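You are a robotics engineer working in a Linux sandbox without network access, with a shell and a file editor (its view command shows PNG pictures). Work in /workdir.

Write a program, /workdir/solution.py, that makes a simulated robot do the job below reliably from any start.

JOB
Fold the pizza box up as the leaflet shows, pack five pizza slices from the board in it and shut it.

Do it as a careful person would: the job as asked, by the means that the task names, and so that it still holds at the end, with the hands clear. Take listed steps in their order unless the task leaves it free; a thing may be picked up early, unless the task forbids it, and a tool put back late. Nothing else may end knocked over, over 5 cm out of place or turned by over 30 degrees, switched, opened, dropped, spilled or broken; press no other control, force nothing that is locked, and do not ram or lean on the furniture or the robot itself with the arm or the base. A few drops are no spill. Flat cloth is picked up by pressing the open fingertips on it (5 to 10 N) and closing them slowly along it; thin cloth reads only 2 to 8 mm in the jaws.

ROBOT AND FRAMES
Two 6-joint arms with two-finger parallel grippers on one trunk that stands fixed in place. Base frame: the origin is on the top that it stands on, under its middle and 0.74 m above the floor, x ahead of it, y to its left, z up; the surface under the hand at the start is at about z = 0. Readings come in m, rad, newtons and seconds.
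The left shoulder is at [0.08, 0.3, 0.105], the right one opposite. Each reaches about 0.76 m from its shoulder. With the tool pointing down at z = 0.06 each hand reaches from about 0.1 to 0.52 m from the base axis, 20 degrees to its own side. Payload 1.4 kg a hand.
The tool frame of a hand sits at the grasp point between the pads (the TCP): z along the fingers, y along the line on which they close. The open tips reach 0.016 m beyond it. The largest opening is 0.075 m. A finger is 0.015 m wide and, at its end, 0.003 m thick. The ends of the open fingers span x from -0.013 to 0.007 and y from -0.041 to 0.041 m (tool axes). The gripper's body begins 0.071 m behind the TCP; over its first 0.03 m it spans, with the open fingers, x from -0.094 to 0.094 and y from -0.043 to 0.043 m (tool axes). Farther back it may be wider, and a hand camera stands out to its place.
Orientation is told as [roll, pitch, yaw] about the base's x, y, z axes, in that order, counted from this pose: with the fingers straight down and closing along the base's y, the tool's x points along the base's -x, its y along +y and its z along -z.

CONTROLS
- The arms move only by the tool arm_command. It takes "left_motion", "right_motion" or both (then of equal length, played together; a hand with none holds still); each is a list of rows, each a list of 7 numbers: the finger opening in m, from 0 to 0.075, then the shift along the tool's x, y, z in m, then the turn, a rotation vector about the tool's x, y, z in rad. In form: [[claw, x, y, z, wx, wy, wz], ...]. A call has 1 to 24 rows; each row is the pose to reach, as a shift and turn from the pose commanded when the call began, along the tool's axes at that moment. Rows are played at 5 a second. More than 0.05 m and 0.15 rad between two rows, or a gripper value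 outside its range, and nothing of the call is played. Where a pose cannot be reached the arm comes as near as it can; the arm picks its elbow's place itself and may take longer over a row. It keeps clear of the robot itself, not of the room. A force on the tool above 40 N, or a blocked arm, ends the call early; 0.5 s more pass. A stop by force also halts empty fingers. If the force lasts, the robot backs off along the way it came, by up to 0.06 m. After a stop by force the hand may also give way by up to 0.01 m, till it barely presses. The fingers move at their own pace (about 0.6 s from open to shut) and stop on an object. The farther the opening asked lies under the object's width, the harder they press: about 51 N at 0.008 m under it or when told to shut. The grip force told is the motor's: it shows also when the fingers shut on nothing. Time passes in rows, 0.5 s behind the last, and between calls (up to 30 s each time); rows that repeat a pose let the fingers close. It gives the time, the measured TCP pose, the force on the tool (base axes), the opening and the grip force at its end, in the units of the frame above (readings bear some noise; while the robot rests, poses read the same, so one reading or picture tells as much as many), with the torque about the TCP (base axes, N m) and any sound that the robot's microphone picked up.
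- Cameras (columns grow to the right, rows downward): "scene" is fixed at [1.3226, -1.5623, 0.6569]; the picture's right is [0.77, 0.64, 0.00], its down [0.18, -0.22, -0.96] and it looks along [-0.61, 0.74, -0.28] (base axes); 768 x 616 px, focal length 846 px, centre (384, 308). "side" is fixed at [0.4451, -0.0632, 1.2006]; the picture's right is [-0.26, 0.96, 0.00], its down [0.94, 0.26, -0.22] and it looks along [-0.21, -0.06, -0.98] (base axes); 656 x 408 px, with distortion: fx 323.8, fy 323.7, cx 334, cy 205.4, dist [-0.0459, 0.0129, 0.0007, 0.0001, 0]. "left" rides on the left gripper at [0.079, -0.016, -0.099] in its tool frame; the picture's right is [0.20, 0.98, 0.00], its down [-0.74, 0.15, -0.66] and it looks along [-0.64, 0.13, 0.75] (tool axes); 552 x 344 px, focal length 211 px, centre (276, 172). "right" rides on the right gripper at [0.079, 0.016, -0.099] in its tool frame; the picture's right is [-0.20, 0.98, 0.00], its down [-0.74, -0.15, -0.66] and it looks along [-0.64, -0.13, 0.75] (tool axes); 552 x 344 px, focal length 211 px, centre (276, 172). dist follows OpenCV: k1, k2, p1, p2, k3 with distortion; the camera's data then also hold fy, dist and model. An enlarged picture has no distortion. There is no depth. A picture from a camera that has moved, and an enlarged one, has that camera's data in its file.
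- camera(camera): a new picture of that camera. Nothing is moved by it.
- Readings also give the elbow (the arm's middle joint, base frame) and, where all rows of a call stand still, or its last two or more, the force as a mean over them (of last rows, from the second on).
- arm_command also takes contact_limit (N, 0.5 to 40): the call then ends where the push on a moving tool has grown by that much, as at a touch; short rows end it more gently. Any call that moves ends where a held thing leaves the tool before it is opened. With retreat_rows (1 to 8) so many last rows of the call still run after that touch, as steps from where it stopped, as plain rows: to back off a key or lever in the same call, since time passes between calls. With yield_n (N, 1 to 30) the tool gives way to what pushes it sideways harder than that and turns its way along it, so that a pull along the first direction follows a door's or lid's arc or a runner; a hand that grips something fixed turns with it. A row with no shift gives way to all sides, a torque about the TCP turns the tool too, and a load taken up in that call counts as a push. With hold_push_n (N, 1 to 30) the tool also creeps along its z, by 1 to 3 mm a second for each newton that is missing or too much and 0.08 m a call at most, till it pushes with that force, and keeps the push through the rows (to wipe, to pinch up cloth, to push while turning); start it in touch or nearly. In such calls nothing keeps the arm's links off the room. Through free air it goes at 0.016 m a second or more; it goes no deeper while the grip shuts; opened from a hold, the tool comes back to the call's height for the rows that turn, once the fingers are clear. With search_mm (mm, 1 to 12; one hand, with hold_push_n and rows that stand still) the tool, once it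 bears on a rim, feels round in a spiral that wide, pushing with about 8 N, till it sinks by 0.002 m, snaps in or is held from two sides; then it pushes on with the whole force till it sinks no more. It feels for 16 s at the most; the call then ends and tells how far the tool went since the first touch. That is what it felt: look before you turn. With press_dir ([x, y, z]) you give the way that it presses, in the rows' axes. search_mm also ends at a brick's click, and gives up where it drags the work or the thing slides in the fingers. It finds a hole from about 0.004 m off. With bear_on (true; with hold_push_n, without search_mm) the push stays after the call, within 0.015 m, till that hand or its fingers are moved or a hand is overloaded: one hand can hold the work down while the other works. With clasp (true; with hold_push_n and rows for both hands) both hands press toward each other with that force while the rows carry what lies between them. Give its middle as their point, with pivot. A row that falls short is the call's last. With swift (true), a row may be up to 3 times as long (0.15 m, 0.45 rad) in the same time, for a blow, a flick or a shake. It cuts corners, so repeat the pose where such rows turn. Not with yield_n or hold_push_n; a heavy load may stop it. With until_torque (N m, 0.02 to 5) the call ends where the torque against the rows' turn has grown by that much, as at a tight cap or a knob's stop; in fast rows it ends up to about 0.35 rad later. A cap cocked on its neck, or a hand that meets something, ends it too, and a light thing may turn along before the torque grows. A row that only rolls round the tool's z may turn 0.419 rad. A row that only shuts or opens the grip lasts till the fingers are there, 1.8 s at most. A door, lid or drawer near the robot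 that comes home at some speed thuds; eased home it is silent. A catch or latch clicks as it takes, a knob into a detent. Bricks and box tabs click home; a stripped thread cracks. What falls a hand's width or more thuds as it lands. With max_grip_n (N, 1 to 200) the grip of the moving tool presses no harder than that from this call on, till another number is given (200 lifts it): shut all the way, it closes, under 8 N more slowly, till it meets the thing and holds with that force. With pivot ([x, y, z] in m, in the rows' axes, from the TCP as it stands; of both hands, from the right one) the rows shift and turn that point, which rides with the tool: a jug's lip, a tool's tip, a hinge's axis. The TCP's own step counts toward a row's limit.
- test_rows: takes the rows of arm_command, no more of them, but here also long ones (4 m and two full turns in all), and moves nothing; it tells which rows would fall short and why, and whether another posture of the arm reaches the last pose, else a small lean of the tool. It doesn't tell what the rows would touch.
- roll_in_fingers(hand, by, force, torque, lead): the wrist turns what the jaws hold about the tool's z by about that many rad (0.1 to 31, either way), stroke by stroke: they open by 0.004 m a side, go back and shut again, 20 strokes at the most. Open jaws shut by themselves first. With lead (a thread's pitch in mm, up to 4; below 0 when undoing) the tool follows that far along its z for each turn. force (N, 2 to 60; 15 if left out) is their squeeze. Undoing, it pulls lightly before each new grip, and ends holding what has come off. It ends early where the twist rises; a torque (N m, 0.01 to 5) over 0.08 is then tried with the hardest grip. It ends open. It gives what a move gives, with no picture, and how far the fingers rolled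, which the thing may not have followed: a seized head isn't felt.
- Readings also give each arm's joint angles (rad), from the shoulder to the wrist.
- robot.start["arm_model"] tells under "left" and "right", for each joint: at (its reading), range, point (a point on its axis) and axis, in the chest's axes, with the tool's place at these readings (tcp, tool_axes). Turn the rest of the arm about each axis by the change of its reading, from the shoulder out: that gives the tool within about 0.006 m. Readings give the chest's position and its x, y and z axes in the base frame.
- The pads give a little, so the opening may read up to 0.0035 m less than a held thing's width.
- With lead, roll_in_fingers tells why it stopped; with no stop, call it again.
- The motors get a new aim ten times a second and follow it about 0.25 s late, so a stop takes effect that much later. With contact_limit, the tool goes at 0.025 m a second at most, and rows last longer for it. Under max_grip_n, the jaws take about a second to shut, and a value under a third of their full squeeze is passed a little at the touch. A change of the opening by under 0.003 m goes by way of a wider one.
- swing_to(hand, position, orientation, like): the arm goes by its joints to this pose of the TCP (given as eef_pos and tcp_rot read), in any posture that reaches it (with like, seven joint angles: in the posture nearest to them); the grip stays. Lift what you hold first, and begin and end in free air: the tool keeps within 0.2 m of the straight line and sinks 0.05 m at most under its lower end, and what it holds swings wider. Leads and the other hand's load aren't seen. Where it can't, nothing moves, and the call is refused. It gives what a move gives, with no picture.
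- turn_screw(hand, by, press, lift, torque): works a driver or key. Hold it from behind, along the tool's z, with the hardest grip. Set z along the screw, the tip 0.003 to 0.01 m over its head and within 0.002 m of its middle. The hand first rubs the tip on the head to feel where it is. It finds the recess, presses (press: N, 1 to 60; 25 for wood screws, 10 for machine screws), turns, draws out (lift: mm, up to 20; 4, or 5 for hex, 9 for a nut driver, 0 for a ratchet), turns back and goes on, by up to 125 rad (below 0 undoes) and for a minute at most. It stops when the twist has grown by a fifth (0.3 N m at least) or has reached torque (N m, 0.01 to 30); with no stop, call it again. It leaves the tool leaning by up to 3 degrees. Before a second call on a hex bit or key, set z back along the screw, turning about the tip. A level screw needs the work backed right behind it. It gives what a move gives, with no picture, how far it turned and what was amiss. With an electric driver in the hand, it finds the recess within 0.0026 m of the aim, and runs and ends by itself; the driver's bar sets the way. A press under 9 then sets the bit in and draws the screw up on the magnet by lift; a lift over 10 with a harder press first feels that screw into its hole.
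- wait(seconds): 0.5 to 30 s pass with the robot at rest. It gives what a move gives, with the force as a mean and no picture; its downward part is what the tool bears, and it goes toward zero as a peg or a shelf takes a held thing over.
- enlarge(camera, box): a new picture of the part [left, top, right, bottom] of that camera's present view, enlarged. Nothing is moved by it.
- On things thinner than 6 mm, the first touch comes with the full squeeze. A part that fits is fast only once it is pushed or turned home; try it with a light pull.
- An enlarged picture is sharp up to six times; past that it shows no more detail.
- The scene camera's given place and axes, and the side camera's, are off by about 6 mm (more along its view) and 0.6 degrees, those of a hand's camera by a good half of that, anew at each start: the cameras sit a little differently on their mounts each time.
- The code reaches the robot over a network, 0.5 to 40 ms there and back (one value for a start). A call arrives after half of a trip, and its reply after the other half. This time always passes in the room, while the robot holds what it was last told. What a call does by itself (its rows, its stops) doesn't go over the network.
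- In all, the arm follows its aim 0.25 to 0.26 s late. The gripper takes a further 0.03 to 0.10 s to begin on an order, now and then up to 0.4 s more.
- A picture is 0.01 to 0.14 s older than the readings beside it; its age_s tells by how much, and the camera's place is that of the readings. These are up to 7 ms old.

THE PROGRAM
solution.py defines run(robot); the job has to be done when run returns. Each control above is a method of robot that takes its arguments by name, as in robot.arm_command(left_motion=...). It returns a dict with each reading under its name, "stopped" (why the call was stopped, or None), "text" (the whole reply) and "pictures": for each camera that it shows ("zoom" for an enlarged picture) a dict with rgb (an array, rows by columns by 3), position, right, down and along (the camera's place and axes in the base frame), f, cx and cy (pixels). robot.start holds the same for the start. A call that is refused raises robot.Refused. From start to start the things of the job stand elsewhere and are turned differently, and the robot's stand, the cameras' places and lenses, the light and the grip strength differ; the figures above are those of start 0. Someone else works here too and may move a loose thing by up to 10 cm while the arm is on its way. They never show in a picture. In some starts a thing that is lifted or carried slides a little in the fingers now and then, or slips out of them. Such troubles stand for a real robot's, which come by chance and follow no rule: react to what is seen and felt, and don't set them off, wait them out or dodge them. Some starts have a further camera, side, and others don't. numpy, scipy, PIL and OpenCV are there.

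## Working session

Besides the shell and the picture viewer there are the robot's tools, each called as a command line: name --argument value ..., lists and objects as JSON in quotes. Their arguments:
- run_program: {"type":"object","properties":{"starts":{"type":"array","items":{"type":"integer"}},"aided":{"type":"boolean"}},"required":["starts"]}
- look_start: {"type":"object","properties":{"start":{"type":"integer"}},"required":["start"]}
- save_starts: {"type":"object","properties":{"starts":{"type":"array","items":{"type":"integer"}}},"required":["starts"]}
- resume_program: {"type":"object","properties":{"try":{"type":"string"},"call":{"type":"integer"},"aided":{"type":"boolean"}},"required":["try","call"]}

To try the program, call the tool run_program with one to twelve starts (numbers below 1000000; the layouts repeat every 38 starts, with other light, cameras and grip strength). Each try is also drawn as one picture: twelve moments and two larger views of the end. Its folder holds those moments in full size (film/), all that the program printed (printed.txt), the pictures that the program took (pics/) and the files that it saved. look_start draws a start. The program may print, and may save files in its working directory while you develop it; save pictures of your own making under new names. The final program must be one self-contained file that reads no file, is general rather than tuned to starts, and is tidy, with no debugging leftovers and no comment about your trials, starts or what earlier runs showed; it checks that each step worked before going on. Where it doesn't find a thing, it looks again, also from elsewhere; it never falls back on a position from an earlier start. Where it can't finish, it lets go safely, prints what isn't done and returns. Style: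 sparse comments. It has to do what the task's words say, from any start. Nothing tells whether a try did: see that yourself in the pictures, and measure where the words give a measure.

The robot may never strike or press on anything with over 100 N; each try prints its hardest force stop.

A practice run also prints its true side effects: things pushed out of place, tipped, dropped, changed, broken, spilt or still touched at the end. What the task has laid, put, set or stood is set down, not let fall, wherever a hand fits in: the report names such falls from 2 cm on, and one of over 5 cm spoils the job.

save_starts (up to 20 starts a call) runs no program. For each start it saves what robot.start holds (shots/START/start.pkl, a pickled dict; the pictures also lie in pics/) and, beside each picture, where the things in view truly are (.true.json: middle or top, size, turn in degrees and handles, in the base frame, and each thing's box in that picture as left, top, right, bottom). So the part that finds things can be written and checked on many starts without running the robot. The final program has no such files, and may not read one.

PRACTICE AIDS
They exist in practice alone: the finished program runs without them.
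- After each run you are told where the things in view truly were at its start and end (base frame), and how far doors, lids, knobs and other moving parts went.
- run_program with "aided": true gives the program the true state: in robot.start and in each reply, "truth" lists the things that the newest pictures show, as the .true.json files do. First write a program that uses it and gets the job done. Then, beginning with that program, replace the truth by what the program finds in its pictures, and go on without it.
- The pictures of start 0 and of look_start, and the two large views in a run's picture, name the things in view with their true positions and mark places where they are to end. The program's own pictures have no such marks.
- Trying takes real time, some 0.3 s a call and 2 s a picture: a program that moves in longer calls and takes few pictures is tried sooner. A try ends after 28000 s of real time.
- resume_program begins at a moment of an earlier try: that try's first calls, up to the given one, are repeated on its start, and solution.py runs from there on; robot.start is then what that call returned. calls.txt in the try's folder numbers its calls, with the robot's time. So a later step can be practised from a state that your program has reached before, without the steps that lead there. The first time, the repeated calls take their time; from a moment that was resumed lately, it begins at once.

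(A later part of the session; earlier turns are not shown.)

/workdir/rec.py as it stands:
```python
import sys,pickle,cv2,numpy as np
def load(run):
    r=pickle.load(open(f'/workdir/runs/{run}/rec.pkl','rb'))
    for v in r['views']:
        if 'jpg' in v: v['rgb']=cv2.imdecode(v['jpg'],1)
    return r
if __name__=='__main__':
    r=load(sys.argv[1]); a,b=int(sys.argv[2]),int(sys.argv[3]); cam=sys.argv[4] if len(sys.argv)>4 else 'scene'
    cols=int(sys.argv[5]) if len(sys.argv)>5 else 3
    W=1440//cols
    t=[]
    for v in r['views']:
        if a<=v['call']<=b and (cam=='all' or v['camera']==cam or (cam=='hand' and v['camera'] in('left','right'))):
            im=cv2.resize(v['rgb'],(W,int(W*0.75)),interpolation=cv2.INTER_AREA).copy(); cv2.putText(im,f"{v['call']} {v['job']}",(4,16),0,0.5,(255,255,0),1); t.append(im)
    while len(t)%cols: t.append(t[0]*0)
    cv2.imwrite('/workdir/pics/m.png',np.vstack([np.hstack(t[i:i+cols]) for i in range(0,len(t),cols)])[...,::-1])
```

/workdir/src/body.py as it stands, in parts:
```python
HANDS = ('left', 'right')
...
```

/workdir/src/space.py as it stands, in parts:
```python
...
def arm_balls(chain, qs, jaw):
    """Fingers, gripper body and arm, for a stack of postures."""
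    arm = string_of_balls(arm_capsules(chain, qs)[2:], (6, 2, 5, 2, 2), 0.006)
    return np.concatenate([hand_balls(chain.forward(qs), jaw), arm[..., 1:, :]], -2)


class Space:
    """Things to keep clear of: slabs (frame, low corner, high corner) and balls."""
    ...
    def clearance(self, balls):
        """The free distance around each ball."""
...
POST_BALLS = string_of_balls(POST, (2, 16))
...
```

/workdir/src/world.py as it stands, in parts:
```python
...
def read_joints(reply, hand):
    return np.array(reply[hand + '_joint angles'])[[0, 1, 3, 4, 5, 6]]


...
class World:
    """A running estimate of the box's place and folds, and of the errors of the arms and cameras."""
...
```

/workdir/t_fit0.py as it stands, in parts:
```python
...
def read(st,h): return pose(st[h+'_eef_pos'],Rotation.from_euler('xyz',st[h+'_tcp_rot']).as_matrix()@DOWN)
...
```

View /workdir/pics/m.png

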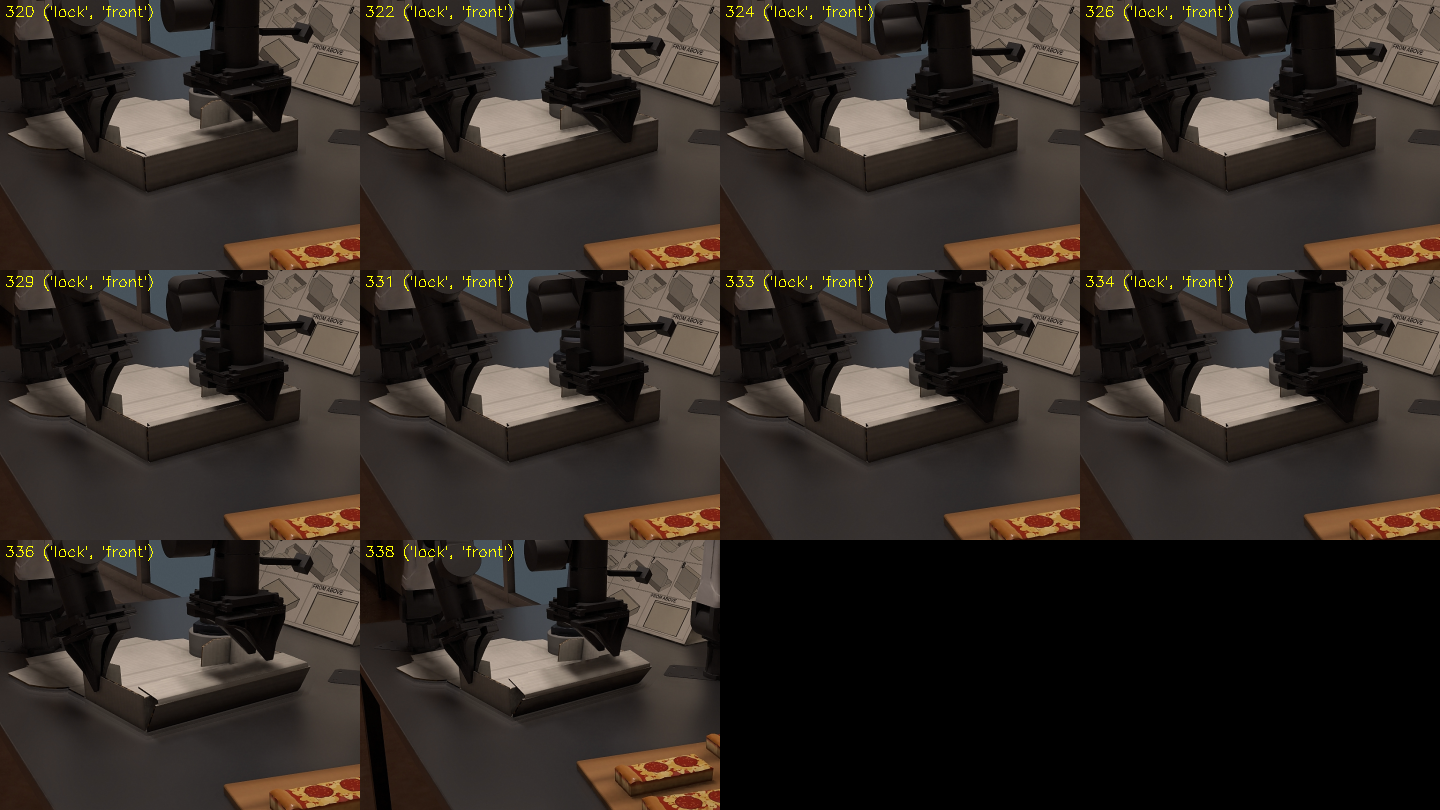

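```bash
cd /workdir; for s in 1 14 7; do awk '/^# /{p=0} /^# .\x27tuck\x27, \x27(heel-|ear-)/{p=1} p' runs/043_start$s/log.txt | grep -v "TEXT\|fit" | cut -c1-130 | head -13; echo; done; awk '/^# .\x27raise\x27, \x27lid/{p=1} p' runs/043_start1/log.txt | grep -v "TEXT\|check" | cut -c1-150 | sed -n '1,8p;30,100p' | grep -v fit
```

```text
# ('tuck', 'heel-') right cost 0.5 call 170 t=295 cpu 1.1
  hold l tip=-0,74,0 w=0 e=0,0,-0 F=0,-0,19 g=42 box=310,-208,2 48 t0 
   check 0.73 moved [1.5 1.6] err [2.2 1.5]
  r tip=-65,-116,28 w=31 e=-1,1,0 F=-4,-1,2 g=0 box=311,-190,2 54 t0 heel-=90 side-=89
  r tip=-61,-122,28 w=11 e=-1,1,-0 F=-2,-0,1 g=0 heel-=99 side-=76
  r tip=-109,-126,62 w=44 e=0,0,-1 F=-0,0,-2 g=0 heel-=54 side-=80
# ('tuck', 'heel-') right cost 0.4 call 184 t=325 cpu 0.2
   check 0.46 moved [ 0.2 -1. ] err [1.5 1.6]
  r tip=-88,-114,34 w=29 e=-3,3,-0 F=-4,-5,3 g=1 box=314,-187,2 55 t0 heel-=94 side-=88
  r tip=-87,-119,34 w=8 e=-4,3,-0 F=-6,-3,2 g=2 heel-=89 side-=92
  r tip=-120,-126,62 w=41 e=-1,-0,-0 F=-0,0,-1 g=0 heel-=54 side-=80
# ('tuck', 'ear-') right cost 0.6 call 191 t=337 cpu 0.5
  hold l tip=158,66,1 w=0 e=0,0,0 F=0,0,14 g=42 box=313,-189,2 56 t0 

# ('tuck', 'heel-') right cost 0.5 call 161 t=291 cpu 1.4
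  hold l tip=42,9,0 w=0 e=0,0,-0 F=1,-1,13 g=46 
   check 0.8 moved [ 0.3 -1.2] err [-1.2 -0.8]
  r tip=-110,-122,28 w=28 e=-11,5,0 F=-7,-15,9 g=0 box=333,100,2 61 t0 heel-=29 side-=94
  r tip=-74,-120,27 w=13 e=-3,2,-0 F=-4,-4,1 g=0 box=334,100,2 61 t0 heel-=97 side-=87
  r tip=-105,-126,62 w=44 e=0,0,-0 F=1,1,-2 g=0 heel-=55 side-=79
# ('tuck', 'heel-') right cost 0.5 call 174 t=320 cpu 0.1
   check 0.79 moved [1.1 0.1] err [ 0.1 -1.4]
  r tip=-59,-119,27 w=31 e=-0,-0,0 F=-3,-4,0 g=1 box=333,100,2 61 t0 heel-=135
  r tip=-59,-125,28 w=7 e=-0,-0,-0 F=-1,-1,2 g=1 heel-=170 side-=89
  r tip=-104,-128,62 w=43 e=1,-0,-1 F=1,1,-1 g=0 heel-=90 side-=79
# ('tuck', 'ear-') left cost 1.4 call 181 t=330 cpu 0.7
  hold r tip=-187,64,1 w=0 e=-0,0,0 F=-0,-0,14 g=41 box=333,99,2 61 t0 

# ('tuck', 'ear-') right cost -0.0 call 104 t=167 cpu 2.3
  hold l tip=-47,71,1 w=0 e=-0,-0,-0 F=-2,1,15 g=42 
   check 0.76 moved [5.  1.9] err [ 3.8 -0.2]
  r tip=58,-120,26 w=34 e=-0,-1,0 F=4,-1,1 g=0 box=325,-120,2 -8 t0 ear-=96 side-=84
  r tip=57,-121,26 w=17 e=-0,-1,-0 F=3,-0,-0 g=2 ear-=102
  r tip=108,-117,62 w=42 e=1,-1,-1 F=0,1,-2 g=0 ear-=56 side-=75
# ('tuck', 'ear-') right cost -0.0 call 126 t=214 cpu 3.8
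  hold l tip=-47,71,1 w=0 e=0,-0,-0 F=1,-4,17 g=42 
   check 0.7 moved [4.6 6.9] err [3.2 1.6]
  r tip=56,-120,27 w=32 e=-0,-1,0 F=4,0,0 g=1 ear-=133 side-=82
  r tip=55,-122,27 w=16 e=-1,-1,-0 F=-1,-1,0 g=0 ear-=153 side-=89
  r tip=104,-129,63 w=41 e=-0,-0,-0 F=-2,1,-0 g=0 ear-=84 side-=74
# ('tuck', 'heel-') right cost -0.0 call 181 t=340 cpu 2.1

# ('raise', 'lid') right cost 1.0 call 453 t=811 cpu 0.7
  hold l tip=-39,-70,1 w=0 e=0,0,0 F=-4,4,16 g=40 box=364,-89,2 -244 t0 
  r tip=-214,123,22 w=40 e=0,0,-0 F=0,1,2 g=0 box=365,-89,2 -244 t0 
  r tip=-215,122,21 w=2 e=0,-0,-0 F=2,1,0 g=19 box=364,-90,2 -244 t0 wing+=90
  r tip=-122,126,121 w=3 e=-1,2,1 F=1,-4,-7 g=17 box=360,-79,21 -250 t9 back=6 lid=56 wing+=80
  r tip=-180,118,106 w=36 e=1,-1,1 F=-0,-1,-1 g=0 box=367,-102,2 -243 t0 back=0 wing+=74
   slices 5 []
   slices 5 []
# ('press', 'flap') right cost 0.5 call 499 t=900 cpu 0.3
  r tip=-276,80,0 w=74 e=0,0,0 F=0,-0,9 g=0 box=373,-119,37 -243 t15 back=-2 lid=26
  r tip=-246,81,9 w=20 e=0,1,1 F=-3,1,18 g=0 box=373,-120,37 -243 t15 flap=135 lid=17
  r tip=-289,77,52 w=75 e=-0,-1,-0 F=0,0,-2 g=0 box=369,-119,2 -242 t0 flap=74 lid=21
# ('pack0', 'slice') left cost 0.8 call 509 t=917 cpu 0.0
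  l tip=3,74,41 w=34 e=1,0,-0 F=-0,-0,0 g=5 
  l tip=2,74,15 w=34 e=1,0,-0 F=-2,5,5 g=5 box=369,-120,2 -242 t0 back=0
  l tip=-7,74,79 w=51 e=-1,-0,-0 F=-1,-0,-2 g=0 
   slices 4 [(4.0, 74.0, 13.0, 0)]
# ('pack1', 'slice') left cost 0.7 call 523 t=942 cpu 0.0
  l tip=1,17,41 w=34 e=1,0,1 F=0,-2,1 g=6 
  l tip=-3,43,13 w=34 e=0,-1,-0 F=3,-2,3 g=6 box=367,-121,2 -242 t0 
  l tip=-8,43,81 w=51 e=-0,-1,-0 F=0,1,-1 g=0 
   slices 3 [(4.0, 93.0, 13.0, 176), (-3.0, 40.0, 13.0, 0)]
# ('pack2', 'slice') left cost 0.7 call 536 t=962 cpu 0.0
  l tip=1,-75,38 w=35 e=1,1,1 F=3,-3,0 g=6 
  l tip=-0,-75,14 w=35 e=1,0,1 F=0,0,1 g=5 
  l tip=-7,-77,86 w=51 e=-1,-1,1 F=-4,4,-1 g=0 
   slices 2 [(4.0, 93.0, 13.0, 176), (-3.0, 40.0, 13.0, 0), (2.0, -73.0, 13.0, 1)]
# ('pack3', 'slice') right cost 0.0 call 550 t=984 cpu 0.1
   stopped: stopped in row 4 (right hand): the held thing left the tool; the commanded pose is now the measured one
SNAG stopped in row 4 (right hand): the held thing left the tool; the commanded pose is now the measured one
   slices 2 [(4.0, 93.0, 13.0, 176), (-3.0, 40.0, 13.0, 0), (2.0, -73.0, 13.0, 1)]
# ('pack3', 'slice') right cost 0.0 call 562 t=1004 cpu 0.1
  r tip=-1,-15,44 w=34 e=0,0,0 F=0,-0,0 g=6 
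  r tip=-2,-45,14 w=34 e=0,0,1 F=-3,-1,2 g=6 
  r tip=-2,-48,80 w=51 e=1,-1,0 F=-0,0,-1 g=0 
   slices 1 [(4.0, 93.0, 13.0, 176), (-3.0, 39.0, 13.0, 0), (2.0, -98.0, 13.0, 1), (1.0, -46.0, 13.0, 1)]
# ('pack4', 'slice') left cost 0.7 call 576 t=1024 cpu 0.0
  l tip=2,1,36 w=34 e=1,1,0 F=3,-4,-0 g=6 
  l tip=-1,1,14 w=34 e=0,0,-0 F=1,-0,2 g=5 
  l tip=-8,0,82 w=48 e=-1,-1,-0 F=-1,2,-1 g=0 
   slices 0 [(5.0, 94.0, 13.0, 177), (-5.0, 51.0, 13.0, 179), (2.0, -98.0, 13.0, 1), (1.0, -50.0, 13.0, 0), (-0.0, 0.0, 13.0, 0)]
  hold l tip=78,-0,29 w=9 e=0,0,0 F=1,-1,2 g=37 box=368,-123,2 -242 t0 
# drag left [328.4 -80.6 118.6] cpu 6.8
# ('shut', 'lid') right cost 0.6 call 600 t=1066 cpu 1.2
  hold l tip=77,-71,28 w=9 e=0,-0,-0 F=-4,3,-0 g=38 box=331,-87,2 -243 t0 
  r tip=-243,11,66 w=75 e=-1,0,0 F=2,0,1 g=0 box=332,-87,2 -243 t0 
  r tip=8,9,149 w=75 e=2,2,2 F=2,1,2 g=0 box=332,-86,2 -243 t0 flap=80 lid=108 wing-=75
  r tip=51,6,94 w=75 e=1,2,1 F=1,-0,0 g=0 flap=82
  r tip=34,-2,76 w=53 e=-1,1,0 F=-1,-2,-0 g=0 
  r tip=32,3,64 w=49 e=-2,-0,-1 F=1,4,1 g=0 
  r tip=58,11,42 w=75 e=-1,3,-0 F=-1,-1,0 g=0 
  r tip=58,-1,60 w=75 e=0,0,-0 F=0,-0,-0 g=0 
  r tip=59,-4,99 w=75 e=1,-0,-0 F=-0,-1,-1 g=0 
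OUT OF TIME
real 2264 sim 1111 cpu 147
```

```bash
cd /workdir; cat base.py | head -20; cat src/geom.py | sed -n 1,85p; cat > t_body.py <<'EOF'
exec(open('base.py').read())
import rec,glob
for d in sorted(glob.glob('runs/04[03]_*')):
    r=rec.load(d[5:]); w=World(r['start']); low=[]
    for c in r['record']:
        rep=c['reply']; bad=[k for k in rep if 'out of reach' in k]
        for h in HANDS:
            if h+'_motion' in c['args']:
                b=arm_balls(w.chain[h],read_joints(rep,h),rep[h+'_width']); f=Space(balls=POST_BALLS).clearance(b)
                if bad: print(d[5:],h,'post',f.min().round(3),f.argmin(),np.round(rep[h+'_eef_pos'],3),read_joints(rep,h),str(rep[bad[0]])[:90])
                else: low.append(f.min())
    print(d[5:],'least ok',np.sort(low)[:3].round(3))
EOF
python3 t_body.py 2>&1 | cut -c1-220 | tail -32
```

```text
import pickle, sys, json, glob, time, os
for f in 'geom kin card body world space rig ops site plan jobs sight packer'.split() + os.environ.get('MORE', '').split():
    exec(compile(open(f'/workdir/src/{f}.py').read(), f, 'exec'))
np.set_printoptions(suppress=True, precision=1, linewidth=200)
def shot(n): return pickle.load(open(f'/workdir/shots/{n}/start.pkl', 'rb'))
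def things(n):
    T = {}; sl = {}
    for f in glob.glob(f'/workdir/shots/{n}/pics/*.true.json'):
        for t in json.load(open(f))['things']:
            T[t['name']] = t
            if t['name'] == 'pizza slice': sl[tuple(t['centre'])] = t
    return T, list(sl.values())
def sheet(tiles, cols, name):
    while len(tiles) % cols: tiles.append(tiles[0] * 0)
    cv2.imwrite(name, np.vstack([np.hstack(tiles[i:i + cols]) for i in range(0, len(tiles), cols)])[..., ::-1])
import collections
import contextlib
import functools
import itertools
import math
import re

import cv2
import numpy as np
from scipy import linalg, ndimage, optimize, sparse, spatial
from scipy.sparse import csgraph
from scipy.spatial.transform import Rotation

X, Y, Z = np.eye(3)
DOWN = np.diag([-1.0, 1.0, -1.0])
rad, deg = math.radians, math.degrees


def vec(*a):
    return np.array(a, float)


def unit(v):
    return v / np.linalg.norm(v)


def turn(axis, angle):
    return Rotation.from_rotvec(np.asarray(axis, float) * angle).as_matrix()


def rotvec(R):
    return Rotation.from_matrix(R).as_rotvec()


def pose(p=(0, 0, 0), R=None):
    T = np.eye(4)
    T[:3, 3] = p
    if R is not None:
        T[:3, :3] = R
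    return T


def inv(T):
    return pose(-T[:3, :3].T @ T[:3, 3], T[:3, :3].T)


def apply(T, p):
    p = np.asarray(p, float)
    return p @ np.swapaxes(T[..., :3, :3], -1, -2) + (T[..., :3, 3] if p.ndim == 1 else T[..., None, :3, 3])


def about(point, axis, angle):
    R = turn(axis, angle)
    return pose(point - R @ point, R)


def shifted(T, d):
    return pose(T[:3, 3] + d, T[:3, :3])


def blend(A, B, s):
    w = rotvec(B[:3, :3] @ A[:3, :3].T)
    return pose(A[:3, 3] + s * (B[:3, 3] - A[:3, 3]), turn(w, s) @ A[:3, :3])


def gap(A, B):
    return np.linalg.norm(A[:3, 3] - B[:3, 3]), np.linalg.norm(rotvec(B[:3, :3] @ A[:3, :3].T))


def wrap(a):
    return (a + math.pi) % (2 * math.pi) - math.pi


def flat_pose(x, y, yaw):
    return pose((x, y, 0), turn(Z, yaw))


def yaw_of(T):
    return math.atan2(T[1, 0], T[0, 0])


def axes(z, y):
    z = unit(np.asarray(z, float))
    y = unit(y - (y @ z) * z)
    return np.column_stack([np.cross(y, z), y, z])
040_start0 least ok [0. 0. 0.]
040_start1 least ok [0. 0. 0.]
040_start11 least ok [0.1 0.1 0.1]
040_start14 least ok [0. 0. 0.]
040_start39 least ok [0.  0.  0.1]
040_start4 least ok [0.1 0.1 0.1]
040_start43 least ok [0. 0. 0.]
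040_start44 least ok [0. 0. 0.]
040_start49 least ok [0. 0. 0.]
040_start5 least ok [0. 0. 0.]
040_start52 least ok [0.  0.1 0.1]
040_start6 least ok [0. 0. 0.]
043_start0 least ok [0. 0. 0.]
043_start1 least ok [0. 0. 0.]
043_start11 least ok [0. 0. 0.]
043_start12 least ok [0.9 0.9 0.9]
043_start14 least ok [0. 0. 0.]
043_start15 least ok [0.1 0.1 0.1]
043_start17 least ok [0. 0. 0.]
043_start2 least ok [0.9 0.9 0.9]
043_start4 least ok [0.1 0.1 0.1]
043_start5 least ok [0. 0. 0.]
043_start6 least ok [0. 0. 0.]
043_start7 right post 0.008 51 [0.1 0.  0. ] [1.4 0.4 1.8 1.  1.6 0.6] row 3 (row 3: the arm would meet the robot's body; short by 0.005 m and 0.017 rad)
043_start7 right post 0.007 51 [0.1 0.  0. ] [1.4 0.4 1.8 1.  1.6 0.6] row 3 (row 3: the arm would meet the robot's body; short by 0.007 m and 0.035 rad)
043_start7 right post 0.009 51 [0.1 0.  0. ] [1.4 0.4 1.8 1.  1.6 0.6] row 4 (row 4: the arm would meet the robot's body; short by 0.005 m and 0.017 rad)
043_start7 right post 0.008 51 [0.1 0.  0. ] [1.4 0.4 1.8 1.  1.6 0.6] row 3 (row 3: the arm would meet the robot's body; short by 0.006 m and 0.017 rad)
043_start7 right post 0.009 51 [0.1 0.  0. ] [1.4 0.4 1.8 1.  1.6 0.6] row 4 (row 4: the arm would meet the robot's body; short by 0.007 m and 0.017 rad)
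043_start7 right post 0.009 51 [0.1 0.  0. ] [1.4 0.4 1.8 1.  1.6 0.6] row 3 (row 3: the arm would meet the robot's body; short by 0.005 m and 0.017 rad)
043_start7 least ok [0. 0. 0.]
```

```bash
cd /workdir; wc -l src/*.py; cat build.sh; ls runs | tail -15
```

```text
    31 src/body.py
    82 src/card.py
    10 src/dbg.py
   272 src/dev.py
    19 src/e17.py
    28 src/e18.py
    11 src/e19.py
    30 src/e20.py
    63 src/e21.py
    85 src/geom.py
    89 src/jobs.py
    96 src/kin.py
   316 src/ops.py
    52 src/packer.py
   397 src/plan.py
   156 src/rig.py
    47 src/sight.py
    35 src/site.py
   105 src/space.py
   324 src/world.py
  2248 total
#!/bin/bash
cd /workdir; : > solution.py; for f in geom kin card body world space rig ops site plan jobs sight packer "$@"; do cat src/$f.py >> solution.py; done; python3 -m py_compile solution.py
042_start5
042_start6
042_start7
043_start0
043_start1
043_start11
043_start12
043_start14
043_start15
043_start17
043_start2
043_start4
043_start5
043_start6
043_start7
```

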